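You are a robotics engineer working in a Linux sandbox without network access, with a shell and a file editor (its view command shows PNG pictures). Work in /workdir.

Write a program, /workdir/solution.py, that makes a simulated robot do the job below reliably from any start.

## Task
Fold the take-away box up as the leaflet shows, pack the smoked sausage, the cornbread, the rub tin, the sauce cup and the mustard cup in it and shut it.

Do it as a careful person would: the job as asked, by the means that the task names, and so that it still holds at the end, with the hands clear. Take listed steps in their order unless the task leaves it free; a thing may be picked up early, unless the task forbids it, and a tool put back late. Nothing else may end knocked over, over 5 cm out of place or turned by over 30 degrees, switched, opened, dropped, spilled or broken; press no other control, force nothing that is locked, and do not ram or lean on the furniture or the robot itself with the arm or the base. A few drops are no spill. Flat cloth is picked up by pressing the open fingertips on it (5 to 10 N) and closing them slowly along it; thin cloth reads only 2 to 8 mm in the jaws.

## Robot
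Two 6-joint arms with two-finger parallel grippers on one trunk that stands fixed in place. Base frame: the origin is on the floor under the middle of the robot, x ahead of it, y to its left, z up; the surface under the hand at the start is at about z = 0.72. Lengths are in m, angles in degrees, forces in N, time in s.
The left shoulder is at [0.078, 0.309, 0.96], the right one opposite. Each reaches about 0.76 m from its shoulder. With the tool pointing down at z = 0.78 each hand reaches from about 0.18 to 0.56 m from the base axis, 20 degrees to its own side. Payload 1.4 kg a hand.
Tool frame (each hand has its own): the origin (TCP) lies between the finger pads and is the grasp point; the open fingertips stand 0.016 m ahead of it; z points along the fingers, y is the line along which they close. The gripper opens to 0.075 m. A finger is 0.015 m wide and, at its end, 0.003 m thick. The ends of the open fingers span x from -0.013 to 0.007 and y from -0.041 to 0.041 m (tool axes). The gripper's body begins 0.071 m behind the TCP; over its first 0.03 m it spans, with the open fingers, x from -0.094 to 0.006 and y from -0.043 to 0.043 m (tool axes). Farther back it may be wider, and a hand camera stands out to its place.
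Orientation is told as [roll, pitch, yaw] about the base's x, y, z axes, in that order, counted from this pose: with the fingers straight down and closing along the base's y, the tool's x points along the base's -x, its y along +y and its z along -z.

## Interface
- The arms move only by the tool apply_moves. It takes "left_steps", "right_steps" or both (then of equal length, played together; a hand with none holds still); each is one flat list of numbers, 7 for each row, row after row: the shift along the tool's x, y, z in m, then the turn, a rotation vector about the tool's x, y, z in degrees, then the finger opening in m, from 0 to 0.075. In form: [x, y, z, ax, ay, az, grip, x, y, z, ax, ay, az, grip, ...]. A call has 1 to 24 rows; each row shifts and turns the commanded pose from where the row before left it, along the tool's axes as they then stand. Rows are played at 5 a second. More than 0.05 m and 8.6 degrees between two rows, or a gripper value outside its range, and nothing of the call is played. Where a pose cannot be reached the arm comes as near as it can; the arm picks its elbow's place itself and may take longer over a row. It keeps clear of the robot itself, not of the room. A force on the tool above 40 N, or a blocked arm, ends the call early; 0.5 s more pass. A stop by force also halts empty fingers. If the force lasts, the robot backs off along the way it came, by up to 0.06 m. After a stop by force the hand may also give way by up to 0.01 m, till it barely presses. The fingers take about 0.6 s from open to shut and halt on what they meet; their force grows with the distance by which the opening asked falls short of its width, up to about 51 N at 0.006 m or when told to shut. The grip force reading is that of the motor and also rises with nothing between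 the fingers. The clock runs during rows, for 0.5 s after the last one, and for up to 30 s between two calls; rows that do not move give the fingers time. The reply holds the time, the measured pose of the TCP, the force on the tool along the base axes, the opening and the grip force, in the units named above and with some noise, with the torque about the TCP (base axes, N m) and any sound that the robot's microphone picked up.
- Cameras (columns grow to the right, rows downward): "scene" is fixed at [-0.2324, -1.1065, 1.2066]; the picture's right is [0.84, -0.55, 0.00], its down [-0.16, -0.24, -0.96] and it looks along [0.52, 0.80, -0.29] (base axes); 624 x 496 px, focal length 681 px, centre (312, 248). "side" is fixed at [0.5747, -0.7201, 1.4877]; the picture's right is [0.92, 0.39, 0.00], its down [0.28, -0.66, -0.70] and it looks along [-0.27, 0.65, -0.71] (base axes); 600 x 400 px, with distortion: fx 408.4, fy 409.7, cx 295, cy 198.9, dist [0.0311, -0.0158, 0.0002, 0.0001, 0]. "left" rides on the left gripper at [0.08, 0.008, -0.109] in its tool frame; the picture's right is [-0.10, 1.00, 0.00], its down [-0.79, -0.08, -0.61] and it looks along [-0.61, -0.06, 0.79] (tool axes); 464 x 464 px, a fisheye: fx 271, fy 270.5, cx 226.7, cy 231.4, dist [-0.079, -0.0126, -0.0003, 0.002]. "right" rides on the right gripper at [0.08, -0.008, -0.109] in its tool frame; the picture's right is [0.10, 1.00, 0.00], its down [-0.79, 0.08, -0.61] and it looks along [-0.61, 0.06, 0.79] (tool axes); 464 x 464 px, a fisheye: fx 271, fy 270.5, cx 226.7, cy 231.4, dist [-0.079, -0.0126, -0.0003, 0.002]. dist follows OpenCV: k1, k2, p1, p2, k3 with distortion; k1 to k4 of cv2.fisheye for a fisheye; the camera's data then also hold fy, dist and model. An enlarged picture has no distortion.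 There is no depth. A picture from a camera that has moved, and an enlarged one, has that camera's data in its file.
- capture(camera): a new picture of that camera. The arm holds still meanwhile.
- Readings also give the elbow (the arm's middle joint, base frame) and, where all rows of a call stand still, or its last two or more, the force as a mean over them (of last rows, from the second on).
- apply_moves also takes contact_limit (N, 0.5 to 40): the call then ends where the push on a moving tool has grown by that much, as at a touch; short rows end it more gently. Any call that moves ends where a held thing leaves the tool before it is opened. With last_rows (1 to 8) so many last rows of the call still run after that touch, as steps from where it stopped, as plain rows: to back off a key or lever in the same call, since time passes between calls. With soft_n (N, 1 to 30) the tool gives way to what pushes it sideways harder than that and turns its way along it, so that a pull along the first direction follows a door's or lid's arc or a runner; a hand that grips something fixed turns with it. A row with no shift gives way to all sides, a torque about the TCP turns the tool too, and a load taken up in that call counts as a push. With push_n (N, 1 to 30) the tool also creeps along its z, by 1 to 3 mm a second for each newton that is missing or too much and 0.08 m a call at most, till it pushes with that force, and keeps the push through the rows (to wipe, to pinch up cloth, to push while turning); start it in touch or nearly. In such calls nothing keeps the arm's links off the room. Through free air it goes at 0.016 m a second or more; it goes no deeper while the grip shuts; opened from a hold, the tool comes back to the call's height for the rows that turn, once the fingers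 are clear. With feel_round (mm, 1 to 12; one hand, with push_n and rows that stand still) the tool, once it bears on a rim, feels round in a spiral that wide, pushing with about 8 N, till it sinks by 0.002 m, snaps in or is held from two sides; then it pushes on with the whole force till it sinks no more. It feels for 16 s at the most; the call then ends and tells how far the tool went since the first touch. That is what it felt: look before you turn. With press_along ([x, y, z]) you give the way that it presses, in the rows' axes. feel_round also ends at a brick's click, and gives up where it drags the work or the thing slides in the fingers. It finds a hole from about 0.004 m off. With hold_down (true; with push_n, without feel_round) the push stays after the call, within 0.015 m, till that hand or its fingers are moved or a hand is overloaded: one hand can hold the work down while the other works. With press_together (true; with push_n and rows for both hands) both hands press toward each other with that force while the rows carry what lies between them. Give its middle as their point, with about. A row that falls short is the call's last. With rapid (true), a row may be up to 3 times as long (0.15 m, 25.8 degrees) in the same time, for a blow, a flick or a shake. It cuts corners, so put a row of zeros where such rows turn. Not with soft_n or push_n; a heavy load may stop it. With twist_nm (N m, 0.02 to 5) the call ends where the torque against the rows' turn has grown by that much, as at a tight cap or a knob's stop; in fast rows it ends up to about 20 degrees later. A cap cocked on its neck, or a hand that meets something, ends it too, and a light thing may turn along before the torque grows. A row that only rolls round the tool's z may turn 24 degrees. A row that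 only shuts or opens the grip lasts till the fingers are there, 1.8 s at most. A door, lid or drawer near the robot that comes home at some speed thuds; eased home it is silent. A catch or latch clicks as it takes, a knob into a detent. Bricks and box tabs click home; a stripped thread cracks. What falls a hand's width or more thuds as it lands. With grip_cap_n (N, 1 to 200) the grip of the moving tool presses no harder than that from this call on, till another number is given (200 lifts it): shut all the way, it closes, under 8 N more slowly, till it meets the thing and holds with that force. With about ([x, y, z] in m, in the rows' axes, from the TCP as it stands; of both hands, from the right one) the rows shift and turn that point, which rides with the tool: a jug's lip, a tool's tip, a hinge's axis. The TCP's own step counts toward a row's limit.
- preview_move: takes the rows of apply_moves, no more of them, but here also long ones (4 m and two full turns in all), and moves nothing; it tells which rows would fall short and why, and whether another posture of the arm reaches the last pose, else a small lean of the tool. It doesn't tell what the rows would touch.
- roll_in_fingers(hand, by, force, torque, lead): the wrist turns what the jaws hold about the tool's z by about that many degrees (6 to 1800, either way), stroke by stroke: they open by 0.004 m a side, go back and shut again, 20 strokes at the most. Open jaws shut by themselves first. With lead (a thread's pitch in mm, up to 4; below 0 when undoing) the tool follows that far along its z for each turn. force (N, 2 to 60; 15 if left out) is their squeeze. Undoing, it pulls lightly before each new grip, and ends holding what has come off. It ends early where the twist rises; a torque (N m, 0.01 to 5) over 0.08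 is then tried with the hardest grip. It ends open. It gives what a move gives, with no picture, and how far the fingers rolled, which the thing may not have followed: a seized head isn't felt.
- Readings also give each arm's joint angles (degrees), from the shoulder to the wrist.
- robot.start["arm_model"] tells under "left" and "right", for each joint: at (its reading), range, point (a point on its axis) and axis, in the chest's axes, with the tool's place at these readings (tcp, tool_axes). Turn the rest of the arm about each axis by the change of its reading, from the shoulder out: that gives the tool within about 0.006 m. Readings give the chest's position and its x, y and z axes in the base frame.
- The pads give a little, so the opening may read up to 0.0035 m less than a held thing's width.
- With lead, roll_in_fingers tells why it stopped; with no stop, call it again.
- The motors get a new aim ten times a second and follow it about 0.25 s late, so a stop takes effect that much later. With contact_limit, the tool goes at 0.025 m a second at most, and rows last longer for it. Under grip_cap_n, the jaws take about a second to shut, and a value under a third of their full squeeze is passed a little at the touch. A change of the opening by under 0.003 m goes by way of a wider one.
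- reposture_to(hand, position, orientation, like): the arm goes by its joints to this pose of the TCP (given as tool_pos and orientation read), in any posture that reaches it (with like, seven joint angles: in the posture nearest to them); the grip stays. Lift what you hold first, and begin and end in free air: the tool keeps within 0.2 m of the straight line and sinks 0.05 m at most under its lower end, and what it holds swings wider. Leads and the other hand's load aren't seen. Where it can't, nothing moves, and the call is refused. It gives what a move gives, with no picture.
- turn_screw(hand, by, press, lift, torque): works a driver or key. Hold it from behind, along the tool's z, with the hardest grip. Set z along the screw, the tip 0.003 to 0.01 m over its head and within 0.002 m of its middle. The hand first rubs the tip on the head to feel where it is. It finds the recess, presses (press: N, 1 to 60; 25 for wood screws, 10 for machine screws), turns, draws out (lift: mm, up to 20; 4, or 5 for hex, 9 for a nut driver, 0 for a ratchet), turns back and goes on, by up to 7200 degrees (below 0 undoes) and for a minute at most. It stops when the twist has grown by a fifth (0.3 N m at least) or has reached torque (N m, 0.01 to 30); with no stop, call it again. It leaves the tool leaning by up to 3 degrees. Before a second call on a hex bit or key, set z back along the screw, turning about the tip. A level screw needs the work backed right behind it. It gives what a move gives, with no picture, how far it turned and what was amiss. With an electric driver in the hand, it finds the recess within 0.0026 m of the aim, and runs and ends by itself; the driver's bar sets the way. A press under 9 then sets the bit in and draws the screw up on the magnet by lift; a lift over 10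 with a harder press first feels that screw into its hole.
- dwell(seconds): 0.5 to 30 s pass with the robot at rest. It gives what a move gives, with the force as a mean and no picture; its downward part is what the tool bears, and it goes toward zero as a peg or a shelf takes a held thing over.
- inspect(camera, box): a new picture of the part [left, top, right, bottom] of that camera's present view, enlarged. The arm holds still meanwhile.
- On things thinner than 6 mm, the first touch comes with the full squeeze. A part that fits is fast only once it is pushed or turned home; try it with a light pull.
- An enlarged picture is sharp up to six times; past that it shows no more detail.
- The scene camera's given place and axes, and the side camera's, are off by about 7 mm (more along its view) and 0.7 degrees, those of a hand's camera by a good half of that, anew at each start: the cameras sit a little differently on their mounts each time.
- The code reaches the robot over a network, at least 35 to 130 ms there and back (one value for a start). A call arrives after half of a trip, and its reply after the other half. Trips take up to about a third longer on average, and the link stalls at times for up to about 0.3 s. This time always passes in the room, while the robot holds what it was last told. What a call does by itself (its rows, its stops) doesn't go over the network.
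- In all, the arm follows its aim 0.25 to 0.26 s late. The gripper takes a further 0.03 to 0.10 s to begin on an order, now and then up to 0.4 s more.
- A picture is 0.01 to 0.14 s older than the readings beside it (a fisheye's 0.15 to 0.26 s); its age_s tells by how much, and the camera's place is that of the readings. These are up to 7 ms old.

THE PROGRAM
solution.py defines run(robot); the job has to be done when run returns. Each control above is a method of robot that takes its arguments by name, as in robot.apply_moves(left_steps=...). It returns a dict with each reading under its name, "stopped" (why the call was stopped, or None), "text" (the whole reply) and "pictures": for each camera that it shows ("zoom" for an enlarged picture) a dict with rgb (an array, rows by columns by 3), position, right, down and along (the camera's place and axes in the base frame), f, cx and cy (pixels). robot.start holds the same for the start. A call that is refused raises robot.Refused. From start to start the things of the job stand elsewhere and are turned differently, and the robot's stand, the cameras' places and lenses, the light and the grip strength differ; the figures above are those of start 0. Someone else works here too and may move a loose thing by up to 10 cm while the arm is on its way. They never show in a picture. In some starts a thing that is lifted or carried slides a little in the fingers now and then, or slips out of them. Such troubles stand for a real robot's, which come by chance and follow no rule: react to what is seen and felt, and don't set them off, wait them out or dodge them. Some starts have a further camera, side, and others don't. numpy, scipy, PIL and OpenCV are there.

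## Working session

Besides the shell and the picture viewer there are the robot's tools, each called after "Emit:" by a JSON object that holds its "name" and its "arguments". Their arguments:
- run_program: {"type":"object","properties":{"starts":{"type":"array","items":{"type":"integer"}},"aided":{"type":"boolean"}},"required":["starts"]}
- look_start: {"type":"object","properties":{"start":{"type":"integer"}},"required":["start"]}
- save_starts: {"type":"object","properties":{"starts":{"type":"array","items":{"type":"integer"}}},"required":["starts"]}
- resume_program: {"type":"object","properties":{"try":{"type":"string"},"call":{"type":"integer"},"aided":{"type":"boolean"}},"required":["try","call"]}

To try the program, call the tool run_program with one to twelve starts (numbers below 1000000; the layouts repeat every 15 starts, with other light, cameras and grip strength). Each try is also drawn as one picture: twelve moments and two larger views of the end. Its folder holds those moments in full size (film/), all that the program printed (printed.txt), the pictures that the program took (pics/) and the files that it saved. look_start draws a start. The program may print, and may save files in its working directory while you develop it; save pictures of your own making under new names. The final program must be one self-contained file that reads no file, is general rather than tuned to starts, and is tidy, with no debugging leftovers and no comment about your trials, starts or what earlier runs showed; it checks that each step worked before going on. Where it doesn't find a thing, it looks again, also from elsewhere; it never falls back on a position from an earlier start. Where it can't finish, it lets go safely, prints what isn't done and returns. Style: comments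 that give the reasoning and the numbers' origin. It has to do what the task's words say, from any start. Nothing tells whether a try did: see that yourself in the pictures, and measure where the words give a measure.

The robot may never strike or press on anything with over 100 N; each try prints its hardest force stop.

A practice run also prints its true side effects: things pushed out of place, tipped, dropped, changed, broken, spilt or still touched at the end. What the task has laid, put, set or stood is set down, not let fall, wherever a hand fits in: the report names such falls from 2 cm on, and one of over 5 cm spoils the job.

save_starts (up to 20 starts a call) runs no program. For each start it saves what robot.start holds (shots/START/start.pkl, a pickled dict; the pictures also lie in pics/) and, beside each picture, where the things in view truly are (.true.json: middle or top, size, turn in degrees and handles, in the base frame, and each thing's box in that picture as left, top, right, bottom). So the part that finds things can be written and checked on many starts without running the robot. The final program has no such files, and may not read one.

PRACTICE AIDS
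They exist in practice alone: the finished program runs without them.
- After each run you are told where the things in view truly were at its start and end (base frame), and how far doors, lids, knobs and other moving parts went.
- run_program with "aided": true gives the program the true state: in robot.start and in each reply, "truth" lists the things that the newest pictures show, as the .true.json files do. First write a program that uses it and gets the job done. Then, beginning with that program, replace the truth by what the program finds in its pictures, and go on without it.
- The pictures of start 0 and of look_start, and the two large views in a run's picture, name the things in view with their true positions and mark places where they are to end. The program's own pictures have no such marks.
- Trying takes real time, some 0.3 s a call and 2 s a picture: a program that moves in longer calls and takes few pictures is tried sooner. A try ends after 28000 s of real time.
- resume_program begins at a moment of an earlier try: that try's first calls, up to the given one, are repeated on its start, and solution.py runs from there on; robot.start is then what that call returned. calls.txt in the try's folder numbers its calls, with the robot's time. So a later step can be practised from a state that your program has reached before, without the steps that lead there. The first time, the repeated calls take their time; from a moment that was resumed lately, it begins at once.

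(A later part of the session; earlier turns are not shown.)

```bash
cd /workdir && cat src/late.py src/main.py
```

```text
# ---------------------------------------------------------------- the lid, and packing

LID = 0.168
# Width between the jaws, height, length, and place in the box: two rows with room for the fingers between them.
GOODS = {'smoked sausage': (0.022, 0.022, 0.1, (-0.028, -0.035)), 'cornbread': (0.046, 0.027, 0.046, (0.055, -0.03)),
         'rub tin': (0.049, 0.022, 0.049, (0, 0.033)), 'sauce cup': (0.044, 0.028, 0.044, (0.056, 0.033)),
         'mustard cup': (0.044, 0.028, 0.044, (-0.056, 0.033))}
BOARD = 0.728
HELD = 115


class Packer(Folder):
    def with_grip(self, plans, card):
        """The best of these plans together with a way for the other hand to hold the box by a side wall."""
        if not plans:
            return NOTHING
        other, grips = self.rig.other(plans[0].arm), []
        for name in ('side+', 'side-'):
            for y in (0.01, -0.02, -0.045):
                T = self.wall_grips(name, y)
                T = np.stack([T @ pose([0, 0, -0.06]), T], 1)
                grips += options(other, T, 0.03, 0.5 * (1 - T[:, 0, 2, 2] ** 2) + 5 * (0.01 - y), [card(name)] * 2, self.fixed, 14, self.B)
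        return pair(plans, grips)

    def take_hold(self, hold):
        self.look(hold.arm)
        hold.arm.line(self.B @ hold.T[1], v=0.1)
        self.rig.settle(hold.arm)
        hold.arm.stay(1, grip=0.0).stay(2, push=-7 * UP, at=TIP)
        self.rig.run()
        self.note('hold', hold.arm)
        if not 0.001 < hold.arm.width < 0.006:
            raise Trouble('the %s hand has missed the side wall' % hold.arm.side)

    def let_go(self, hold):
        hold.arm.stay(2, push=0 * UP).stay(1, grip=0.02).line(self.B @ hold.T[0])
        self.rig.run()

    def flap_poses(self, R, backs):
        """Tool poses that hold the flap while back wall and lid turn up together by these angles."""
        flap = np.array([self.B @ unfold({**self.angles, 'back': back})['flap'] for back in backs])
        return flap @ tip_at(np.array([0, 0.33, CARD / 2]), R)[..., None, :, :]

    def plan_raise(self):
        R = (RZ([0, 15, -15, 30, -30, 45, -45])[:, None] @ RX(90) @ RZ([0, 180])).reshape(-1, 3, 3)
        best = NOTHING
        for end, toll in ((88, 0), (76, 1.2)):
            backs = np.linspace(self.angles['back'], end, 5)
            T = self.flap_poses(R, backs)
            T = np.concatenate([T[:, :1] @ pose([0, 0, -0.06]), T], 1)
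            card = [self.card(['flap'], back=a) for a in backs[[0, *range(5)]]]
            for arm in self.rig.arms:
                lifts = options(arm, T, np.r_[0.04, 0.04, [0.003] * 4], toll + 1 - R[:, 1, 2] ** 2, card, self.fixed, frame=self.B)
                for lift in lifts:
                    lift.choice = R[lift.index], end
                best = min(best, self.with_grip(lifts, lambda name: self.card([name], back=end)), key=lambda b: b[0])
        return best

    def raise_lid(self, lift, hold):
        """Lifts the lid by its flap till the back wall stands, and holds it there while the crease sets."""
        arm, (R, end) = lift.arm, lift.choice
        self.bring(hold, lift)
        self.take_hold(hold)
        self.look(arm)
        backs = np.linspace(self.angles['back'], end, 22)
        T = self.flap_poses(R, backs)
        arm.line(T[0], v=0.1)
        self.rig.settle(arm)
        arm.stay(1, grip=0.0)
        for U in T[1:]:
            arm.line(U, n=1)
        self.rig.run()
        snap(self, (0, .1, .1), .2); self.note('raised', arm, hold.arm)
        self.rig.call('dwell', seconds=6)
        kept = 0.55 * (end - 8)
        for U in T[backs > kept][-2::-1]:
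            arm.line(U, n=1)
        arm.stay(1, grip=0.04).shift(-0.05 * arm.aim[:3, 2])
        self.rig.run()
        self.let_go(hold)
        self.angles.update(back=kept)
        snap(self, (0, .1, .1), .2)
        self.measure(arm, 'lid')

    def lid_states(self, totals):
        """The two creases on their way to making these angles together: the back wall goes first, till it meets the sides."""
        back, lid = self.angles['back'], self.angles['lid']
        backs = np.minimum(back + 0.9 * (totals - back - lid), 90)
        return [dict(back=back, lid=total - back) for total, back in zip(totals, backs)]

    def lid_stroke(self, R, totals):
        """The open jaws straddle the lid's edge and its flap. The rear finger pushes back wall and lid up and over; the front
        finger squeezes the flap in past the front wall. For the angles that the two creases make together: the tool's
        poses for each orientation R (box frame), and the openings."""
        T, widths = [], np.interp(totals, [153, 156, 168, 171], [OPEN, 0.037, 0.037, OPEN])
        for total, state, width in zip(totals, self.lid_states(totals), widths):
            tilt = self.B[:3, :3] @ RX(np.interp(total, [HELD, 156, 168, 171, 178], [0, 16, 26, 5, -3]))
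            overlap = np.interp(total, [45, 90], [0.046, 0.036])
            rear = self.sweep(self.hinge('lid', **state), tilt @ R, LID, [state['lid']], overlap=overlap, thick=0.0015)[:, 0]
            T.append(pose(-tilt[:, 1] * (width / 2 + 0.0015)) @ rear)
        return np.stack(T, 1), widths

    def plan_shut(self):
        leans, spins = np.array([(lean, spin) for lean in (0, 12, -12, 24, -24, 36, -36) for spin in (0, 180, 12, 192, -12, 168)]).T
        R, first = RY(leans) @ RZ(spins) @ DOWN, self.angles['back'] + self.angles['lid']
        totals = np.r_[first, 80, HELD, 153, 168, 180]
        T, widths = self.lid_stroke(R, totals)
        ready = pose(0.014 * self.B[:3, 1]) @ T[:, :1]
        T = np.concatenate([pose(0.09 * UP) @ ready, ready, T], 1)
        card = [self.card(['lid', 'flap', 'top', 'front', 'inner'], **state) for state in self.lid_states(totals[[0, 0, *range(6)]])]
        best = NOTHING
        for arm in self.rig.arms:
            strokes = options(arm, T, np.r_[OPEN, OPEN, widths], (leans / 40) ** 2 + 0.7 * (spins % 180 > 0), card, self.fixed, frame=self.B)
            for stroke in strokes:
                # The hand that holds the box is gone before the lid comes over.
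                stroke.choice, stroke.C = R[stroke.index], stroke.C[:5]
            best = min(best, self.with_grip(strokes, lambda name: self.card([name], back=90, lid=HELD - 90)), key=lambda b: b[0])
        return best

    def shut_lid(self, stroke, hold):
        """Takes the lid over, squeezes the flap in behind the front wall and presses the lid home. The flap springs back
        against the wall, and that keeps the lid shut."""
        arm, behind = stroke.arm, pose(0.014 * self.B[:3, 1])
        self.bring(hold, stroke)
        self.take_hold(hold)
        self.measure(arm, 'lid')
        first = self.angles['back'] + self.angles['lid'] - 2

        def play(totals, pushes=0):
            (T,), widths = self.lid_stroke(stroke.choice[None], totals)
            for U, width, push in zip(T, widths, np.broadcast_to(pushes, len(T))):
                rear = TIP + [0, width / 2 * np.sign(U[:3, 1] @ self.B[:3, 1]), 0]
                arm.line(U, n=1, grip=width, push=-push * UP, at=rear)
            self.rig.run()
            snap(self, (0, 0, .09), .15); self.note('%.0f' % totals[-1], arm)

        T = self.lid_stroke(stroke.choice[None], np.array([first]))[0][0, 0]
        arm.line(pose(0.08 * UP) @ behind @ T).line(behind @ T, v=0.1).line(T, v=0.05)
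        play(np.linspace(first, HELD, 18)[1:])
        self.let_go(hold)
        self.angles.update(self.lid_states(np.array([HELD]))[0])
        self.travel(hold.arm, self.home(hold.arm))
        play(np.linspace(HELD, 153, 12)[1:], 1)
        play(np.r_[np.linspace(153.5, 156, 6), 156, 156], 2)
        play(np.linspace(157, 168, 8), 3.5)
        play(np.linspace(168.5, 171, 6), 3.5)
        play(np.r_[np.linspace(172, 182, 7), [182] * 5], np.minimum(np.arange(12) + 3.0, 9))
        self.rig.call('dwell', seconds=5)
        arm.stay(3, push=0 * UP).shift(0.1 * UP, v=0.05)
        snap(self, (0, 0, .05), .13); self.note('eased', arm)
        self.angles.update(back=90, lid=90)
        self.measure(arm, 'lid')
        self.rig.call('dwell', seconds=25)
        snap(self, (0, 0, .05), .13); self.note('later')

    def plan_pack(self, name, where, yaw):
        width, height, length, place = GOODS[name]
        spins = np.arange(0, 360, {'smoked sausage': 180, 'cornbread': 90}.get(name, 15))
        sunk = max(0.003, height - 0.02)
        ways, costs = [], []
        for lean in (0, 12, -12, 24, -24, 36, -36):
            for flip in (0, 180):
                pick = tip_at(np.array([*where, BOARD + sunk]), RZ(yaw + spins) @ RY(lean) @ DOWN)
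                put = np.broadcast_to(self.B @ tip_at(np.array([*place, CARD + sunk]), RZ(flip) @ RY(lean) @ DOWN), pick.shape)
                ways += list(np.stack([pose(0.09 * UP) @ pick, pick, put, pose(0.1 * UP) @ put], 1))
                costs += [(lean / 30) ** 2] * len(spins)
        ways, others = np.array(ways), [c for n, c in self.goods.items() if n != name]
        plans = []
        for arm in self.rig.arms:
            picks = {p.index: p for p in options(arm, ways[:, :2], OPEN, np.array(costs), [self.card() + others] * 2, self.fixed[:1], 400)}
            for put in options(arm, ways[:, :1:-1], width + 0.01, 0.0, [self.card(['floor']) + others] * 2, self.fixed[:1], 400, self.B):
                if put.index in picks:
                    pick = picks[put.index]
                    pick.put, pick.cost = put, pick.cost + put.cost + 0.1 * np.abs(pick.q[0] - put.q[0]).max()
                    plans.append(pick)
        return alone(plans)

    def pack(self, name, pick):
        arm, put, (width, height, length, place) = pick.arm, pick.put, GOODS[name]
        self.bring(pick)
        self.approach(arm, pick.T[1])
        self.rig.run(grip_cap_n=15)
        arm.stay(1, grip=0.0).line(pick.T[0], v=0.12)
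        self.rig.run(); self.note('picked ' + name, arm)
        other = self.rig.other(arm)
        if arm_gap(put.C, balls(other.qd, other.s, other.grip)).min() < 0.05:
            self.travel(other, self.home(other))
        self.travel(arm, put.q[0], margin=0.05)
        self.look(arm)
        self.approach(arm, self.B @ put.T[1])
        self.rig.run(); self.note('down', arm)
        arm.stay(1, grip=width + 0.01).line(self.B @ put.T[0], v=0.12)
        self.rig.run(grip_cap_n=200)
        self.goods[name] = (self.B @ pose([*place, CARD + height / 2]), np.array([length, width, height]) / 2)


# ---------------------------------------------------------------- the job, step by step

EARS = ('front ear+', 'front ear-', 'back ear+', 'back ear-')
# The leaflet's steps. Within one the order is free. For each part: the angles it is to leave, and the least that will do.
STEPS = [{'side+': ({'side+': 93}, 90), 'side-': ({'side-': 93}, 90)},
         {ear: ({ear: 88}, 87 if 'back' in ear else 82) for ear in EARS},
         {'edge': ({'inner': 11}, 8)},
         {'front': ({'front': 90, 'top': 90, 'inner': 90}, 255)},
         {'flap': ({'flap': 56}, 50)},
         {'wing+': ({'wing+': 98}, 93), 'wing-': ({'wing-': 98}, 93)},
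         {'raise': ({'back': 42, 'lid': 0}, 25)}]
FOLD_TO = {'wing': 170, 'flap': 110}
HOMES = {'wing': (0.52, 0.09, 145), 'raise': (0.43, 0, 197), 'shut': (0.4, -0.07, 200)}
GOOD = 3.0
LIFTED = 11


class Job(Packer):
    def plan(self, part):
        if part in EARS:
            tuck = self.plan_tuck(part)
            if self.angles[part] > TWISTED:
                return tuck
            twist = self.plan_ear(part)
            return (max(twist[0], tuck[0]), *twist[1:])
        if part.startswith('side'):
            stroke = self.plan_side(part)
            if self.angles[part] > LIFTED:
                return stroke
            pinch = self.plan_pinch(part)
            return (max(pinch[0], stroke[0]), *pinch[1:])
        special = {'edge': lambda: self.plan_pinch('inner'), 'front': self.plan_front, 'raise': self.plan_raise, 'shut': self.plan_shut}
        return special.get(part, lambda: self.plan_pinch(part))()

    def reached(self, part):
        goal, least = next(step[part] for step in STEPS if part in step)
        return sum(self.angles[name] for name in (('front', 'top', 'inner') if part == 'edge' else goal)) >= least

    def slides(self, shifts, turns):
        """Those poses near the present one to which the box can be slid straight, clear of all else and well on the table."""
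        places = unfold(self.angles)
        rim = apply(np.array([places[name] for name in MARK_PANEL[~MARK_CREASE]]), MARK_MIDDLE[~MARK_CREASE])
        at = lambda t: pose(self.B[:3, 3] + t * np.c_[shifts, np.zeros(len(shifts))], RZ(t * turns) @ self.B[:3, :3])
        room = [clearance(apply(at(t)[:, None], rim), self.fixed).min(1) for t in (0, 0.33, 0.67, 1)]
        # The floor has to bear the pins, and the blank's middle, which lies toward the lid, must not come near the edge.
        borne = self.inland(apply(at(1)[:, None], [[0, -0.05, 0], [0, 0.12, 0]])).min(1) > 0.055
        return borne & (np.min(room[1:3], 0) > np.minimum(room[0], 0) - 0.004) & (room[3] > np.minimum(room[0], 0.004)), at(1)

    def place_for(self, parts, later):
        """The pose of the box from which one of these parts can be done well, and as many as may be of the others and the
        later ones, each given with the angles that it will start from."""
        B, angles, rng = self.B, self.angles, np.random.default_rng(0)

        def cost(goal, part, state, rough=True):
            self.B, self.angles, self.rough = goal, state, rough
            try:
                return self.plan(part)[0]
            finally:
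                self.B, self.angles, self.rough = B, angles, False

        # The search starts from where the box is and from where the arms do such a part best, the lid to the same side.
        x, y, yaw = HOMES.get(parts[0].rstrip('+-'), (0.43, 0, 185))
        y, yaw = (y, yaw) if B[1, 1] < 0 else (-y, 180 - yaw)
        tried, centres = [], np.array([(0, 0, 0), (x - B[0, 3], y - B[1, 3], np.degrees(logm(RZ(yaw) @ B[:3, :3].T)[2]))])
        for spread, count in (([0.06, 0.07, 14], 110), ([0.025, 0.03, 8], 50), ([0.012, 0.015, 4], 25)):
            moves = centres[rng.integers(len(centres), size=2000)] + rng.normal(size=(2000, 3)) * spread
            free, goals = self.slides(moves[:, :2], moves[:, 2])
            for move, goal in list(zip(moves[free], goals[free]))[:count]:
                costs = np.sort([min(cost(goal, part, angles), 60) for part in parts])
                score = 2 * costs[0] + np.minimum(costs[1:], 2 * GOOD).sum() / 2 + 3 * norm(move[:2]) + abs(move[2]) / 80
                for part, state in later:
                    score += min(cost(goal, part, state) if score < min(tried, default=[np.inf])[0] + 3 else np.inf, 2 * GOOD) / 3
                tried.append((score, *move))
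            centres = np.array(sorted(tried)[:4] or [(0, 0, 0, 0)])[:, 1:]
        best = NOTHING
        for _, *move in sorted(tried)[:8]:
            goal = self.slides(np.array([move[:2]]), np.array(move[2:]))[1][0]
            best = min(best, (min(cost(goal, part, angles, False) for part in parts) + self.plan_leg(goal)[0] / 3, goal), key=lambda b: b[0])
            if best[0] < GOOD:
                break
        return best

    def plan_leg(self, goal):
        """A drag to the goal or, where no hand reaches that far in one go, part of the way."""
        legs = []
        for share in (1, 0.6, 0.35):
            stop = between(self.B, goal, np.array([share]))[0]
            cost, *plan = self.plan_drag(stop)
            legs.append((cost + 6 * (1 - share), stop, *plan))
        return min(legs, key=lambda leg: leg[0])

    def move_box(self, goal):
        for _ in range(4):
            cost, *leg = self.plan_leg(goal)
            if cost > 30:
                return
            self.drag(*leg)
            if norm(offset(self.B, goal) / [0.015, 0.015, 1, 1, 1, rad(6)]) < 1:
                return

    def choose(self, parts, later):
        """The part that goes best and its plans, after moving the box if none goes well where it lies."""
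        for moves_left in (2, 1, 0):
            best, part = min(((self.plan(part), part) for part in parts), key=lambda b: b[0][0])
            log('PLAN', part, '%.1f' % best[0], [p.arm.side[0] for p in best[1:]])
            if best[0] < GOOD or not moves_left:
                break
            better = self.place_for(parts, later)
            log('PLACE %.1f' % better[0], *([better[1][:2, 3].round(3), np.degrees(np.arctan2(better[1][1, 0], better[1][0, 0])).round()] if better[1:] else []))
            if not better[0] < best[0] - 1.5:
                break
            self.move_box(better[1])
        if best[0] > 30:
            raise Trouble('no way is found to fold the ' + part)
        return part, best[1:]

    def crease(self, name, plan):
        """Pinches a panel up, and folds it on pass by pass."""
        self.bring(plan)
        self.look(plan.arm)
        for _ in range(9):
            if self.angles[name] <= LIFTED:
                self.pinch_up(name, plan)
            elif name.startswith('side'):
                return
            else:
                self.crimp(name, plan, FOLD_TO[name.rstrip('+-')])
            if self.reached(name):
                return

    def do(self, part, plans):
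        if part in EARS:
            (self.tuck_ear if self.angles[part] > TWISTED else self.fold_ear)(part, *plans)
        elif len(plans) == 2 and part.startswith('side'):
            self.fold_side(part, *plans)
        elif part == 'edge':
            self.bring(*plans)
            self.look(plans[0].arm)
            self.pinch_up('inner', *plans)
        elif part == 'front':
            self.roll_front(*plans)
        elif part == 'raise':
            self.raise_lid(*plans)
        elif part == 'shut':
            self.shut_lid(*plans)
        else:
            self.crease(part, *plans)

    def ahead(self, i):
        """The next few parts after step i, each with the angles that it will start from."""
        state, later = dict(self.angles), []
        for k, step in enumerate(STEPS[i:]):
            later += [(part, dict(state)) for part in step if k]
            for goal, _ in step.values():
                state.update(goal)
        return later[:4]

    def fold_up(self, i):
        step = STEPS[i]
        for _ in range(3 * len(step) + 3):
            parts = [part for part in step if not self.reached(part)]
            if not parts:
                return
            try:
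                self.do(*self.choose(parts, self.ahead(i)))
            except Trouble as trouble:
                log('TROUBLE', trouble)
                if 'no way is found' in str(trouble):
                    raise
                self.recover()
                self.sight.loosen(0.01, 3)
                for arm in self.rig.arms:
                    self.measure(arm, 'floor')
        if not all(map(self.reached, step)):
            raise Trouble('not folded far enough: ' + ', '.join(part for part in step if not self.reached(part)))
```

```bash
cd /workdir && cat src/arm.py src/dev.py t21.py mk.sh off.py tmp/v2.py
```

```text
# ---------------------------------------------------------------- driving the arms

JOINTS = [0, 1, 3, 4, 5, 6]
PLAY = rad([0.42, 1.2, 0.9, 0.85, 0.9, 0.95])
SLACK = rad([0.22, 0.11, 0.0, 0.09, 0.19, 0.2])
BIAS = rad([0.0, -0.2, -0.1, 0.0, 0.0, 0.0])
STIFF = np.array([67, 67, 60, 11, 14, 8.5])
TIP = np.array([0.0, 0.0, 0.016])
OPEN = 0.075
UP = np.array([0.0, 0.0, 1.0])


class Trouble(Exception):
    """A step didn't work out."""


class Arm:
    """Plans in the joints' true angles and queues rows; Rig.run plays them."""

    def __init__(self, start, side):
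        self.side, self.s = side, 1 if side == 'right' else -1
        self.off = np.zeros(6)
        self.qc = rad(start[side + '_joint angles'])[JOINTS]
        self.read(start)
        self.qd, self.dir = self.q.copy(), np.zeros(6)
        self.grip, self.push, self.at = OPEN, np.zeros(3), TIP
        self.rows = []

    def read(self, reply):
        if self.side + '_joint angles' not in reply:
            return
        self.qr = rad(reply[self.side + '_joint angles'])[JOINTS]
        self.qs = self.qr - SLACK * np.clip((self.qc - self.qr) / rad(0.4), -1, 1)
        self.width = reply[self.side + '_gripper_width']
        self.squeeze = reply[self.side + '_gripper_force']
        self.force = np.array(reply[self.side + '_ft_force'])

    @property
    def q(self): return self.qs + self.off

    @property
    def T(self): return fk(self.q, self.s)

    @property
    def aim(self): return fk(self.qd, self.s)

    def bend(self, q, push, at):
        """How far the soft joints must be driven past q to press with that force at the tool's point `at`."""
        return jacobian(q, self.s).T @ np.r_[push, np.cross(fk(q, self.s)[:3, :3] @ at, push)] / STIFF

    def most(self, q, push, at):
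        """As much of a push as the arm can give: it counts as blocked with a joint 10 degrees short of its command,
        or the tool 0.11 m."""
        bend = self.bend(q, push, at)
        return push / max(1, np.abs(bend).max() / rad(8.5), norm(fk(q + bend, self.s)[:3, 3] - fk(q, self.s)[:3, 3]) / 0.095)

    def follow(self, path, grip=None, push=None, at=None):
        """Queues joint angles row by row; opening and push glide to their new values on the way."""
        n = len(path)
        grips = np.linspace(self.grip, self.grip if grip is None else grip, n + 1)[1:]
        pushes = np.linspace(self.push, self.push if push is None else push, n + 1)[1:]
        self.at = self.at if at is None else at
        for q, self.grip, self.push in zip(path, grips, pushes):
            self.dir = np.clip(self.dir + (q - self.qd) / rad(0.15), -1, 1)
            self.qd = q
            self.rows.append((q - self.off + BIAS + (PLAY + SLACK) * self.dir + self.bend(q, self.push, self.at), self.grip))
        return self

    def line(self, T, v=0.15, w=38, n=None, **more):
        A = self.aim
        n = n or int(5 * max(norm(T[:3, 3] - A[:3, 3]) / v, norm(logm(A[:3, :3].T @ T[:3, :3])) / rad(w))) + 1
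        path, room = ik(between(A, T, np.arange(1, n + 1) / n), self.s)
        if room.min() < -0.03:
            raise Trouble('the %s arm cannot reach %s' % (self.side, T[:3, 3].round(3)))
        return self.follow(path, **more)

    def shift(self, d, **more):
        return self.line(pose(d) @ self.aim, **more)

    def stay(self, n=1, **more):
        return self.follow([self.qd] * n, **more)

    def swing(self, q, **more):
        F = fk(np.linspace(self.qd, q, 13), self.s)
        turns = norm(logm(np.swapaxes(F[:-1, :3, :3], 1, 2) @ F[1:, :3, :3]))
        n = int(12 * max(norm(np.diff(F[:, :3, 3], axis=0)).max() / 0.044, turns.max() / rad(7.6))) + 1
        return self.follow(np.linspace(self.qd, q, n + 1)[1:], at=TIP, **more)


class Rig:
    def __init__(self, robot):
        self.robot, self.t, self.moved = robot, 0.0, 0.0
        self.arms = self.left, self.right = Arm(robot.start, 'left'), Arm(robot.start, 'right')

    def other(self, arm):
        return self.left if arm is self.right else self.right

    def call(self, name, **arguments):
        reply = getattr(self.robot, name)(**arguments)
        self.t = reply.get('t', self.t)
        if name in ('apply_moves', 'reposture_to'):
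            self.moved = self.t
        for arm in self.arms:
            arm.read(reply)
        return reply

    def sync(self, arm, poses):
        """Rows are steps from the last command, so the command is first set to a known pose: the first that is granted."""
        for T in poses:
            q = ik(T, arm.s)[0]
            try:
                self.call('reposture_to', hand=arm.side, position=T[:3, 3].tolist(), like=np.insert(np.degrees(q), 2, 0).tolist(),
                          orientation=Rot.from_matrix(T[:3, :3] @ DOWN).as_euler('xyz', degrees=True).tolist())
            except self.robot.Refused:
                log('refused', arm.side, T[:3, 3])
                continue
            arm.qc, arm.qd, arm.dir, arm.push, arm.rows = q, q + arm.off, np.zeros(6), np.zeros(3), []
            return
        raise Trouble('the %s arm finds no way to a first pose' % arm.side)

    def run(self, **options):
        """Plays the queued rows of both arms together."""
        queues = {arm: arm.rows for arm in self.arms if arm.rows}
        steps = {arm: [] for arm in queues}
        for arm in queues:
            arm.rows = []
        for i in range(max(map(len, queues.values()), default=0)):
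            legs = {}
            for arm, rows in queues.items():
                q, grip = rows[min(i, len(rows) - 1)]
                last = steps[arm][-1][1] if steps[arm] else arm.qc
                q = np.clip(q, LIMITS[0] + 0.005, LIMITS[1] - 0.005)
                legs[arm] = fk(last, arm.s), fk(q, arm.s), q, grip
            # A row may go 0.05 m and 8.6 degrees (0.150 rad) at the most.
            k = 1 + int(max(max(norm(A[:3, 3] - B[:3, 3]) / 0.049, norm(logm(A[:3, :3].T @ B[:3, :3])) / 0.148)
                            for A, B, _, _ in legs.values()))
            for arm, (A, B, q, grip) in legs.items():
                P = between(A, B, np.linspace(0, 1, k + 1))
                for j, D in enumerate(inv(P[:-1]) @ P[1:]):
                    row = np.r_[D[:3, 3], np.degrees(logm(D[:3, :3])), np.clip(grip, 0, OPEN)]
                    steps[arm].append((row, q if j == k - 1 else ik(P[j + 1], arm.s)[0]))
        for i in range(0, max(map(len, steps.values()), default=0), 24):
            for arm, rows in steps.items():
                arm.qc = rows[i:i + 24][-1][1]
            reply = self.call('apply_moves', **options, **{arm.side + '_steps': np.concatenate([r for r, _ in rows[i:i + 24]]).tolist()
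                                                           for arm, rows in steps.items()})
            if reply['stopped']:
                log('STOP', reply['stopped'], [(a.side, np.degrees(a.qc - a.qr).round(1), norm(fk(a.qc, a.s)[:3, 3] - fk(a.qr, a.s)[:3, 3])) for a in steps])
                for arm in self.arms:
                    arm.qc, arm.qd, arm.push = arm.qr, arm.q, np.zeros(3)
            elif 'out of reach' in reply['text']:
                # The call ended with the row that fell short, so the command is that row's, or nearly.
                row = int(re.search(r'row (\d+)', reply['text'].split('out of reach')[1])[1])
                for arm, rows in steps.items():
                    arm.qc, arm.qd = rows[min(i + row, len(rows)) - 1][1], arm.q
            if reply['stopped'] or 'out of reach' in reply['text']:
                raise Trouble('a move fell short: %s' % (reply['stopped'] or [l for l in reply['text'].split('\n') if 'reach' in l][0]))

    def rest(self):
        """The soft joints creep on for about half a second after a call, and a fisheye picture is a quarter second old."""
        self.run()
        if self.t < self.moved + 0.75:
            self.call('dwell', seconds=0.8)

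    def settle(self, *arms, tol=0.0012, tries=2):
        """Nudges each joint that friction has left short of its aim."""
        for arm in arms:
            arm.stay(2)
        self.run()
        for _ in range(tries):
            for arm in arms:
                if norm(arm.aim[:3, 3] - arm.T[:3, 3]) > tol:
                    way = np.sign(arm.qd - arm.q) * (np.abs(arm.qd - arm.q) > rad(0.08))
                    lead = np.maximum((arm.qc + arm.off - arm.q - BIAS) * way, 0.85 * PLAY + SLACK)
                    arm.rows += [(np.where(way, arm.qd - arm.off + BIAS + way * lead, arm.qc), arm.grip)] * 2
                    arm.dir = np.where(way, way, arm.dir)
            self.run()


import pickle, traceback, time
np.set_printoptions(precision=4, suppress=True, linewidth=200)
_LOG = open('log.txt', 'w')
def log(*a):
    print(*a, file=_LOG); _LOG.flush()
TN = {'front wall':'front','wall top':'top','inner wall':'inner','back wall':'back','lid':'lid','lid flap':'flap'}
for _w,_t in (('right','+'),('left','-')):
    TN.update({_w+' side':'side'+_t,_w+' front ear':'front ear'+_t,_w+' back ear':'back ear'+_t,_w+' lid wing':'wing'+_t})
class Spy:
    def __init__(s, robot):
        s.r=robot; s.start=robot.start; s.Refused=robot.Refused; s.n=0; s.truth={}; s.fresh={}; s.heard=[]; s.take(robot.start)
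    def take(s, r):
        s.last=r
        if 'truth' in r:
            s.fresh={t['name'].replace('take-away box ','').replace('take-away ',''):t for t in r['truth']}; s.truth.update(s.fresh)
        s.heard+=[l for l in r.get('text','').split('\n') if any(w in l for w in ('sound','click','heard','thud','microphone'))]
    def __getattr__(s, name):
        def f(**a):
            r=getattr(s.r,name)(**a); s.n+=1; s.take(r); return r
        return f
def true_B(job):
    b=job.rig.robot.truth['box']; return pose([*b['centre'][:2],.72],RZ(b['yaw']))
def true_angles(job):
    return {TN[n]:t['now'] for n,t in job.rig.robot.truth.items() if n in TN}

def note(job, tag='', *arms):
    sp=job.rig.robot; B=job.B; o=[]; mm=lambda v:','.join('%.0f'%(x*1e3) for x in v)
    for a in arms:
        T=inv(B)@a.T; c=apply(T,TIP); h=T[:3,1]*a.width/2
        o.append('%s %s e %s F %s w%.0f g%.0f'%(a.side[0],mm(c) if a.width<.012 else mm(c-h)+'/'+mm(c+h),mm(c-apply(inv(B)@a.aim,TIP)),mm(B[:3,:3].T@a.force/1e3),a.width*1e3,a.squeeze))
    ang={TN[n]:t['now'] for n,t in sp.fresh.items() if n in TN}; seen=job.__dict__.setdefault('_seen',{})
    ch={n:v for n,v in ang.items() if abs(v-seen.get(n,0))>.9}; seen.update(ch); tail=''
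    if 'box' in sp.fresh:
        b=sp.truth['box']; d=inv(job.__dict__.get('_B',true_B(job)))@true_B(job); y=np.degrees(logm(d[:3,:3])[2])
        if norm(d[:2,3])>.0015 or abs(y)>1.1: tail='| dB %s %.0f'%(mm(d[:2,3]),y); job._B=true_B(job)
        job.__dict__.setdefault('_B',true_B(job))
        if b['tilt']>0 or b['centre'][2]>.7225: tail+=' z%.0f t%.0f'%((b['centre'][2]-.721)*1e3,b['tilt'])
    log('%d t%.0f'%(sp.n,job.rig.t),tag,*o,'|',' '.join('%s=%.0f'%(n.replace(' ear','E'),v) for n,v in ch.items()),tail,*sp.heard); sp.heard=[]
Bench.note=note
_LOOKS=open('looks.pkl','wb')
def looked(job,shot,count,share,x):
    arm,qs,pic=shot; sp=job.rig.robot; S=job.sight; tip=lambda x:inv(box_pose(x[12:]))@fk(qs+x[S.joints(arm)],arm.s)
    d=offset(tip(S.x),tip(x))
    if count<20 or share<.62 or norm(d[:3])>.006: log('  look',arm.side[0],count,'%.2f'%share,(d[:3]*1e3).round(),np.degrees(d[3:]).round(1))
    pickle.dump(dict(n=sp.n,side=arm.side,qs=qs,pic=pic,x0=S.x,P0=S.P,x=x,mounts=S.mounts,angles=dict(job.angles),true=true_angles(job),fresh=[TN[n] for n in sp.fresh if n in TN],name=job.__dict__.get('_name'),count=count,share=share,truth=sp.truth),_LOOKS); _LOOKS.flush(); job._name=None
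Bench.looked=looked
_use=Bench.use
def use(job,shot,least=18):
    ok=_use(job,shot,least); sp=job.rig.robot
    if 'box' in sp.fresh and job.bare is not None:
        if ok: job._G=inv(true_B(job))@job.B
        elif '_G' in job.__dict__:
            B=true_B(job)@job._G
            if norm(B[:2,3]-job.B[:2,3])>.003: log('  cheat',((B-job.B)[:2,3]*1e3).round()); job.believe(np.r_[job.sight.x[:12],B[:2,3],np.arctan2(B[1,0],B[0,0])],job.sight.P)
    return ok
Bench.use=use
def measure(job,arm,name):
    job.sight.loosen(.002,.6); shot=job.shot(arm); job._name=name
    job.angles.update({n:(v if abs(v)>1.5 else 0) for n,v in true_angles(job).items()}); job.use(shot); job.note('measure '+name)
Bench.measure=measure
def snap(job, p=(0,0,0.03), half=0.13, cam='scene'):
    job.rig.run()
    c=job.rig.robot.start['pictures'][cam]; d=apply(job.B,p)-c['position']; z=d@c['along']
    u,v=c['cx']+c['f']*(d@c['right'])/z,c['cy']+c['f']*(d@c['down'])/z; h=c['f']*half/z
    H,W=c['rgb'].shape[:2]; hw=h*W/H; u=np.clip(u,hw,W-hw); v=np.clip(v,h,H-h)
    return job.rig.call('inspect',camera=cam,box=[int(u-hw),int(v-h),int(u+hw),int(v+h)])
def setup(robot):
    job=Job(Spy(robot)); job.survey(); job.note('survey %s %s'%(job.sight.x[12:].round(3),np.degrees(job.sight.x[:12]).round(1))); return job,job.rig,*job.rig.arms
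def mark(job, name):
    job.rig.run(); sp=job.rig.robot
    d={k:v for k,v in job.__dict__.items() if k not in('rig','sight','views')}; d['S']=(job.sight.x,job.sight.P,job.sight.mounts)
    arms=[a.__dict__ for a in job.rig.arms]
    def plain(o):
        if isinstance(o,dict): return {k:plain(v) for k,v in o.items()}
        if isinstance(o,Arm): return '@'+o.side
        return o
    try: pickle.dump((sp.n,plain(d),arms,sp.start,sp.truth),open('mark_%s.pkl'%name,'wb')); log('MARK',name,sp.n)
    except Exception as e: log('mark failed',e)
def restore(robot):
    n,d,arms,start,truth=pickle.load(open(RESUME,'rb'))
    sp=Spy(robot); sp.start=start; sp.n=n; sp.truth={**truth,**sp.truth}; job=Job(sp)
    by={'@'+a.side:a for a in job.rig.arms}
    job.__dict__.update({k:by.get(v,v) if isinstance(v,str) else v for k,v in d.items()})
    job.sight.x,job.sight.P,job.sight.mounts=job.S
    for a,v in zip(job.rig.arms,arms): a.__dict__.update(v)
    return job,job.rig,*job.rig.arms
def begin(robot): return restore(robot) if robot.start['t']>1 else setup(robot)
def run(robot):
    try: main(robot)
    except Exception: log(traceback.format_exc()[-700:])
def main(robot):
    job,rig,L,R=begin(robot); st=job.__dict__.get('stage',0)
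    def pack(n):
        rig.run(); snap(job,(0,0,0),.3); T=rig.robot.truth
        job.__dict__.setdefault('goods',{}); D=job.B@inv(true_B(job)); at=lambda n:apply(D,T[n]['centre'])
        for k,g in GOODS.items():
            if k not in job.goods: job.goods[k]=(pose(at(k),RZ(T[k]['yaw'])),np.array([g[2],g[0],g[1]])/2)
        job.angles.update(true_angles(job))
        best=job.plan_pack(n,at(n)[:2],T[n]['yaw']); log('PLAN',n,best[0])
        try:
            if best[0]<30: job.pack(n,best[1])
        except Trouble as e: log('TROUBLE',e); job.recover()
    def once(part):
        job.do(*job.choose([part],[('shut',{**job.angles,'back':42})]*(part=='raise'))); snap(job,half=.2); job.note(part); job.angles.update(true_angles(job))
    steps=[0]*4+[lambda:(job.fold_up(1),job.fold_up(4)),lambda:job.fold_up(5),lambda:once('raise')]+[lambda n=n:pack(n) for n in GOODS]+[lambda:once('shut')]
    for i in range(st,len(steps)):
        steps[i]()
        job.stage=i+1; mark(job,'s%d'%(i+1))
#!/bin/bash
# usage: [R=NNN:mark] ./mk.sh test.py
cd /workdir; cat src/kin.py src/arm.py src/box.py src/plan.py src/cam.py src/see.py src/job.py src/late.py src/main.py src/dev.py "$@" > solution.py
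if [ -n "$R" ]; then d=$(ls -d runs/${R%%:*}*|head -1); f=/workdir/$d/mark_${R##*:}.pkl; echo "RESUME='$f'" >> solution.py; echo $d $(grep "MARK ${R##*:} " $d/log.txt); else echo "RESUME=None" >> solution.py; fi
import json, glob, pickle, sys, time
from PIL import Image
for _f in ('kin','arm','box','plan','cam','see'): exec(open('/workdir/src/%s.py'%_f).read())
np.set_printoptions(precision=4, suppress=True, linewidth=200)
def load(f):
    p=json.load(open(f[:-4]+'.json')); p['rgb']=np.array(Image.open(f).convert('RGB')); return p
from mont import mont
def log(*a): print(*a)
def looks(d):
    out=[]; f=open(glob.glob('/workdir/runs/%s*/looks.pkl'%d)[0],'rb')
    while True:
        try: out.append(pickle.load(f))
        except EOFError: return out
class A_:
    def __init__(s,side): s.side=side; s.s=1 if side=='right' else -1
ARMS=(A_('left'),A_('right'))
def sight(l):
    S=Sight(ARMS); S.x,S.P,S.mounts=l['x0'],l['P0'].copy(),l['mounts']; return S,ARMS[l['side']=='right']
def flat(angles):
    P=unfold(angles); return [n for n in PANELS if P[n][2,2]>.9999 and abs(P[n][2,3])<1e-3]
def draw(l,x=None,angles=None,z=1.3):
    S,a=sight(l); x=l['x'] if x is None else x; angles=l['angles'] if angles is None else angles
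    v=View(l['pic'],inv(box_pose(x[12:]))@S.camera(a,l['qs'],x)); im=np.float32(l['pic']['rgb']); m=np.median(im[v.warm>0],0) if v.warm.any() else 128
    im=cv2.resize(np.uint8(np.clip((im-m)*2.2+[170,150,125],0,255)),None,fx=z,fy=z)
    for n,T in unfold(angles).items():
        k=MARK_PANEL==n
        for uv in v.pix(apply(T,MARK_MIDDLE[k])): cv2.circle(im,tuple(np.int32((uv+.5)*z)),1,(255,0,0) if n in flat(angles) else (0,0,255),-1)
    return im[:int(350*z)]
import sys; sys.path.insert(0,'/workdir')
from off import *
def paint(l,m,z=1.0,txt=''):
    v=View(l['pic'],m.T); M=Marks(m.T[:3,3],m.angles); odds,_=evidence(v,M); f=smooth(odds,1.8)[:,90]
    im=cv2.resize(np.array(l['pic']['rgb']),None,fx=z,fy=z)
    for X,s,o,o0 in zip(M.X,M.spans,f,odds[:,90]):
        a,b=(np.int32((v.pix(X+k*s)+.5)*z*16-8) for k in(-.25,.25))
        cv2.line(im,tuple(a),tuple(b),(90,90,255) if o0==1 else (0,255,0) if o>1.5 else (255,0,0),1,cv2.LINE_AA,4)
    cv2.putText(im,txt,(5,16),0,.5,(255,255,0),1); return im[:int(370*z)]
def sheet(ims,c=4):
    while len(ims)%c: ims.append(0*ims[0])
    Image.fromarray(np.vstack([np.hstack(ims[i:i+c]) for i in range(0,len(ims),c)])).save('/workdir/tmp/a.png')
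if __name__=='__main__':
  ims=[]
  for d,names in (('055_start20',['flap','wing-','lid']),('052_start20',['side+','front ear+','inner'])):
    L=looks(d)
    for n in names:
        ls=[l for l in L if l['name']==n]
        for l in ls[0],ls[-1]:
            S,a=sight(l); t=time.time(); ang=dict(l['angles'])
            m=S.weigh((a,l['qs'],View(l['pic'],None)),ang,{k:(5 if k==n else 2) for k,v in ang.items() if abs(v)>1.5})
            ims.append(paint(l,m,.86,'%s %.0f>%.1f(%.1f) s%.0f n%d %.2f'%(n,ang[n],m.angles[n],m.spreads.get(n,0),m.score,m.count,m.share)))
    print(time.time()-t)
  sheet(ims)
```

```bash
cd /workdir && cat src/kin.py src/plan.py
```

```text
import re

import cv2
import numpy as np
from scipy.linalg import block_diag
from scipy.ndimage import gaussian_filter1d as smooth
from scipy.spatial.transform import Rotation as Rot

rad = np.radians
DOWN = np.diag([-1.0, 1.0, -1.0])
LINKS = np.array([0.264, 0.25225, 0.074])
CRANK = 0.24018
WRIST = np.array([0.044, 0.0, 0.1663])
LIMITS = rad([[-148, -88, 2, -88, 2, -118], [173, 118, 175, 88, 178, 118]])


def turn(axis, a):
    """Rotation matrices about the x (0), y (1) or z (2) axis by the angles a."""
    a = np.asarray(a, float)
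    R = np.zeros(a.shape + (3, 3))
    j, k = (axis + 1) % 3, (axis + 2) % 3
    R[..., axis, axis] = 1
    R[..., j, j] = R[..., k, k] = np.cos(a)
    R[..., k, j] = np.sin(a)
    R[..., j, k] = -np.sin(a)
    return R


def RX(deg): return turn(0, rad(deg))
def RY(deg): return turn(1, rad(deg))
def RZ(deg): return turn(2, rad(deg))
def rv(v): return Rot.from_rotvec(v).as_matrix()
def logm(R): return Rot.from_matrix(R).as_rotvec()
def norm(v): return np.linalg.norm(v, axis=-1)
def unit(v): return np.asarray(v, float) / norm(v)[..., None]
def mul(R, v): return (R @ np.asarray(v, float)[..., None])[..., 0]
def apply(T, p): return mul(T[..., :3, :3], p) + T[..., :3, 3]


def pose(p, R=np.eye(3)):
    p = np.asarray(p, float)
    T = np.zeros(np.broadcast_shapes(p.shape[:-1], R.shape[:-2]) + (4, 4))
    T[..., :3, :3], T[..., :3, 3], T[..., 3, 3] = R, p, 1
    return T


def inv(T):
    R = np.swapaxes(T[..., :3, :3], -1, -2)
    return pose(-mul(R, T[..., :3, 3]), R)


def between(A, B, t):
    return pose(A[:3, 3] + np.multiply.outer(t, B[:3, 3] - A[:3, 3]),
                A[:3, :3] @ rv(np.multiply.outer(t, logm(A[:3, :3].T @ B[:3, :3]))))


def frames(q, s):
    """Poses of upper arm, forearm, the two wrist links and the tool; s is 1 for the right arm, -1 for the left."""
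    A = turn(2, s * q[..., 0])
    p = np.array([0.06, -0.3 * s, 0.96]) + 0.02 * A[..., 0]
    out = []
    for a, length in zip((q[..., 1], q[..., 1] + q[..., 2] - CRANK, q[..., 1:4].sum(-1)), LINKS):
        R = A @ turn(1, a)
        out.append(pose(p, R))
        p = p + length * R[..., 2]
    R = R @ turn(0, s * (q[..., 4] - np.pi / 2))
    out.append(pose(p, R))
    R = R @ turn(2, s * q[..., 5])
    return out + [pose(p + R @ WRIST, R)]


def fk(q, s):
    return frames(q, s)[4]


def jacobian(q, s):
    F = frames(q, s)
    axes = np.array([[0, 0, s], F[0][:3, 1], F[1][:3, 1], F[2][:3, 1], s * F[3][:3, 0], s * F[3][:3, 2]])
    points = np.array([[0.06, -0.3 * s, 0]] + [F[i][:3, 3] for i in (0, 1, 2, 3, 3)])
    return np.vstack([np.cross(axes, F[4][:3, 3] - points).T, axes.T])


def ik(T, s):
    """Joint angles (elbow up) for tool poses, and how far the worst joint is from its end (below 0: out of reach)."""
    W = T[..., :3, 3] - T[..., :3, :3] @ WRIST - [0.06, -0.3 * s, 0.96]
    az = np.arctan2(W[..., 1], W[..., 0])
    M = turn(2, -az) @ T[..., :3, :3]
    pitch = np.arctan2(M[..., 0, 2], M[..., 2, 2]) % (2 * np.pi)
    u = np.hypot(W[..., 0], W[..., 1]) - 0.02 - LINKS[2] * np.sin(pitch)
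    v = W[..., 2] - LINKS[2] * np.cos(pitch)
    c = (u * u + v * v - LINKS[0] ** 2 - LINKS[1] ** 2) / (2 * LINKS[0] * LINKS[1])
    bend = np.arccos(np.clip(c, -1, 1))
    q2 = np.arctan2(u, v) - np.arctan2(LINKS[1] * np.sin(bend), LINKS[0] + LINKS[1] * np.cos(bend))
    q = np.stack([s * az, q2, bend + CRANK, pitch - q2 - bend - CRANK,
                  np.pi / 2 - s * np.arcsin(np.clip(M[..., 1, 2], -1, 1)), s * np.arctan2(M[..., 1, 0], M[..., 1, 1])], -1)
    room = np.minimum(q - LIMITS[0], LIMITS[1] - q).min(-1)
    return q, np.minimum(room, np.where(c < 1, bend - 0.25, 0.75 - c))


# ---------------------------------------------------------------- choosing postures

# The arm as balls: link (see frames), centre, radius, and which finger the ball rides on.
BALLS = np.array(
    [[4, x, f * y, z, r, f] for x, y, z, r in ((0, .002, .011, .005), (-.002, .003, .001, .007), (0, .005, -.01, .007), (-.014, .005, -.011, .007),
                                              (0, .006, -.023, .008), (-.025, .006, -.023, .008),
                                              (-.003, .01, -.04, .011), (-.045, .01, -.04, .011), (-.007, .013, -.055, .014),
                                              (-.045, .013, -.057, .014), (-.082, .013, -.056, .014)) for f in (1, -1)]
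    + [[4, x, y, -.081, .018, 0] for x in (-.08, -.044, -.008) for y in (-.043, 0, .043)]
    + [[4, .088, 0, -.115, .018, 0], [4, .055, 0, -.11, .009, 0], [4, .025, 0, -.11, .01, 0],
       [3, 0, 0, .045, .032, 0], [3, 0, 0, 0, .03, 0], [2, -.035, 0, .068, .03, 0], [2, -.068, 0, .068, .034, 0], [2, 0, 0, 0, .046, 0],
       [1, 0, 0, .19, .031, 0], [1, 0, 0, .13, .034, 0], [1, -.012, 0, .07, .042, 0], [1, 0, 0, 0, .052, 0]])
RADII = BALLS[:, 4]
FINGERTIPS = 4
TABLE = 0.72
TRUNK = (pose([0, 0, 0.835]), np.array([0.162, 0.45, 0.035]))


def balls(q, s, width):
    F = np.stack(frames(q, s), -3)[..., BALLS[:, 0].astype(int), :, :]
    return apply(F, BALLS[:, 1:4] + np.multiply.outer(np.multiply.outer(width, BALLS[:, 5]), [0, 0.5, 0]))


def clearance(X, cuboids):
    """Each point's distance from the nearest of the cuboids."""
    best = np.full(X.shape[:-1], 1.0)
    for T, half in cuboids:
        d = np.abs((X - T[:3, 3]) @ T[:3, :3]) - half
        best = np.minimum(best, norm(np.maximum(d, 0)) + np.minimum(d.max(-1), 0))
    return best


def gaps(C, cuboids):
    return clearance(C, cuboids) - RADII


def body_gap(C):
    column = norm(np.stack([C[..., 0] - 0.06, np.abs(C[..., 1]) - 0.3, np.maximum(C[..., 2] - 0.99, 0)], -1)) - 0.07 - RADII
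    return np.minimum(gaps(C, [TRUNK]), column)[..., :-4].min(-1)


def arm_gap(C, D):
    C, D = np.float32(C), np.float32(D)
    d2 = (C * C).sum(-1)[..., :, None] + (D * D).sum(-1)[..., None, :] - 2 * C @ np.swapaxes(D, -1, -2)
    return (np.sqrt(np.maximum(d2, 0)) - np.float32(RADII[:, None] + RADII)).min((-1, -2))


def short(gap, least, ample):
    """Cost of a clearance: nothing when ample, 1 at the least that will do, steeply more below."""
    u = np.maximum((ample - gap) / (ample - least), 0)
    return u * u + 20 * np.maximum(u - 1, 0)


def attitudes(leans=(0, 12, 24, 36, 48), step=15):
    """Tool orientations: every spin about the fingers, leaning by these angles from straight down toward every side."""
    tilts = [rv(rad(lean) * np.array([np.cos(a), np.sin(a), 0])) for lean in leans
             for a in np.linspace(0, 2 * np.pi, min(16, 1 + int(lean * 0.6)), endpoint=False)]
    return (np.array(tilts)[:, None] @ RZ(np.arange(0, 360, step)) @ DOWN).reshape(-1, 3, 3)


def tip_at(p, R, at=TIP):
    return pose(p - mul(R, at), R)


class Plan:
    """One arm's way through some poses T (box frame), with the arm's balls C at each, and its cost."""

    def __init__(self, arm, T, q, C, cost, index, grip):
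        self.arm, self.T, self.q, self.C, self.cost, self.index, self.grip = arm, T, q, C, cost, index, grip


def options(arm, T, width, cost=0.0, card=(), fixed=(), keep=40, frame=np.eye(4), pushes=None):
    """The best of the candidate ways T (way, step, 4, 4) for this arm. card holds the box's slabs at each step; the
    fingertips may touch those, and the table. fixed are things to keep well clear of."""
    q, room = ik(T, arm.s)
    room = room.min(1)
    index = np.flatnonzero((room > rad(2.5)) & (np.abs(np.diff(q, axis=1)).max((1, 2), initial=0) < 1.2))
    q = q[index]
    C = balls(q, arm.s, width)
    cost = np.broadcast_to(cost, len(T))[index] + short(room[index], rad(3), rad(14)) + short(body_gap(C).min(1), 0.018, 0.04)
    cost += short((C[..., 2] - RADII - TABLE)[..., FINGERTIPS:].min((1, 2)), 0.003, 0.01)
    cost += short(gaps(C, fixed).min((1, 2)), 0.008, 0.03)
    if len(card):
        near = np.min([gaps(C[:, i], cuboids) for i, cuboids in enumerate(card)], 0)
        cost += short(near[:, FINGERTIPS:FINGERTIPS + 4].min(1), -0.003, 0.004) + short(near[:, FINGERTIPS + 4:FINGERTIPS + 12].min(1), 0.002, 0.012)
        cost += short(near[:, FINGERTIPS + 12:].min(1), 0.008, 0.025)
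    plans = [Plan(arm, inv(frame) @ T[index[i]], q[i], C[i], cost[i], index[i], np.ravel(width)[0]) for i in np.argsort(cost)[:keep]]
    for plan in plans if pushes is not None else ():
        # Under a push the commanded arm lies beyond the real one. The robot keeps that one clear of itself too, and
        # calls the arm blocked when a joint is 10 degrees short of its command, or the tool 0.11 m.
        forces = np.broadcast_to(pushes, T.shape[:2] + (3,))[plan.index]
        bends = np.array([arm.bend(q, force, TIP) for q, force in zip(plan.q, forces)])
        driven = balls(plan.q + bends, arm.s, width)
        plan.C = np.r_[plan.C, driven]
        plan.cost += short(body_gap(driven).min(), 0.012, 0.03) + short(10 - np.degrees(np.abs(bends).max()), 0.7, 2.5)
        plan.cost += short(0.11 - norm(driven[:, 0] - plan.C[:len(driven), 0]).max(), 0.005, 0.025)
    return plans


def effort(plan):
    """A slight cost for getting there, so that an arm doesn't swing round for nothing."""
    return 0.12 * np.abs(plan.q[0] - plan.arm.qd).max()


def alone(plans):
    return min(((plan.cost + effort(plan), plan) for plan in plans), key=lambda best: best[0], default=(np.inf,))


def pair(first, second):
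    """The cost, and the plan of the first list and the one of the second, whose arm stands still, that go best together."""
    best = (np.inf,)
    if first and second:
        D = np.array([b.C[-3::2] for b in second])
        costs = np.array([b.cost + effort(b) for b in second])
        for a in sorted(first, key=lambda plan: plan.cost):
            hope = np.flatnonzero(a.cost + effort(a) + costs < best[0])
            # The last pose is mostly the nearest, so it sorts out most pairs at little cost.
            for C, keep in ((a.C[-1:], 10), (a.C, 1)):
                total = a.cost + effort(a) + costs[hope] + short(arm_gap(C[:, None, None], D[hope]).min((0, 2)), 0.02, 0.05)
                hope = hope[np.argsort(total)[:keep]]
            if len(hope) and total.min() < best[0]:
                best = (total.min(), a, second[hope[0]])
    return best


def route(arm, goal, cuboids, others, margin=0.015):
    """Joint angles to swing through to the goal, clear of the cuboids, the table and the other arm's balls; else None."""
    start = arm.qd

    def slack(q):
        C = balls(q, arm.s, arm.grip)
        return np.minimum.reduce([gaps(C, cuboids).min(-1) - margin, (C[..., 2] - RADII).min(-1) - TABLE - 0.02,
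                                  body_gap(C) - 0.025, arm_gap(C, others) - 0.025])

    need = min(0, slack(np.array([start, goal])).min() - 0.002)
    t = np.linspace(0, 1, 22)[:, None]
    if slack(start + t * (goal - start)).min() >= need:
        return [goal]
    rng = np.random.default_rng(0)
    for spread in (0.15, 0.3, 0.55):
        via = start + rng.uniform(0.1, 0.9, (150, 1)) * (goal - start) + rng.normal(size=(150, 6)) * spread * [1, 0.7, 0.7, 1, 1, 1.5]
        via = np.clip(via, LIMITS[0] + 0.1, LIMITS[1] - 0.1)
        via = via[(slack(via) > 0) & (ik(fk(via, arm.s), arm.s)[1] > 0.05) & (np.abs(via[:, 4] - np.pi / 2) < 1.2)]
        for v in sorted(via, key=lambda v: norm(v - start) + norm(v - goal))[:50]:
            if slack(np.r_[start + t * (v - start), v + t * (goal - v)]).min() >= need:
                return [v, goal]
```

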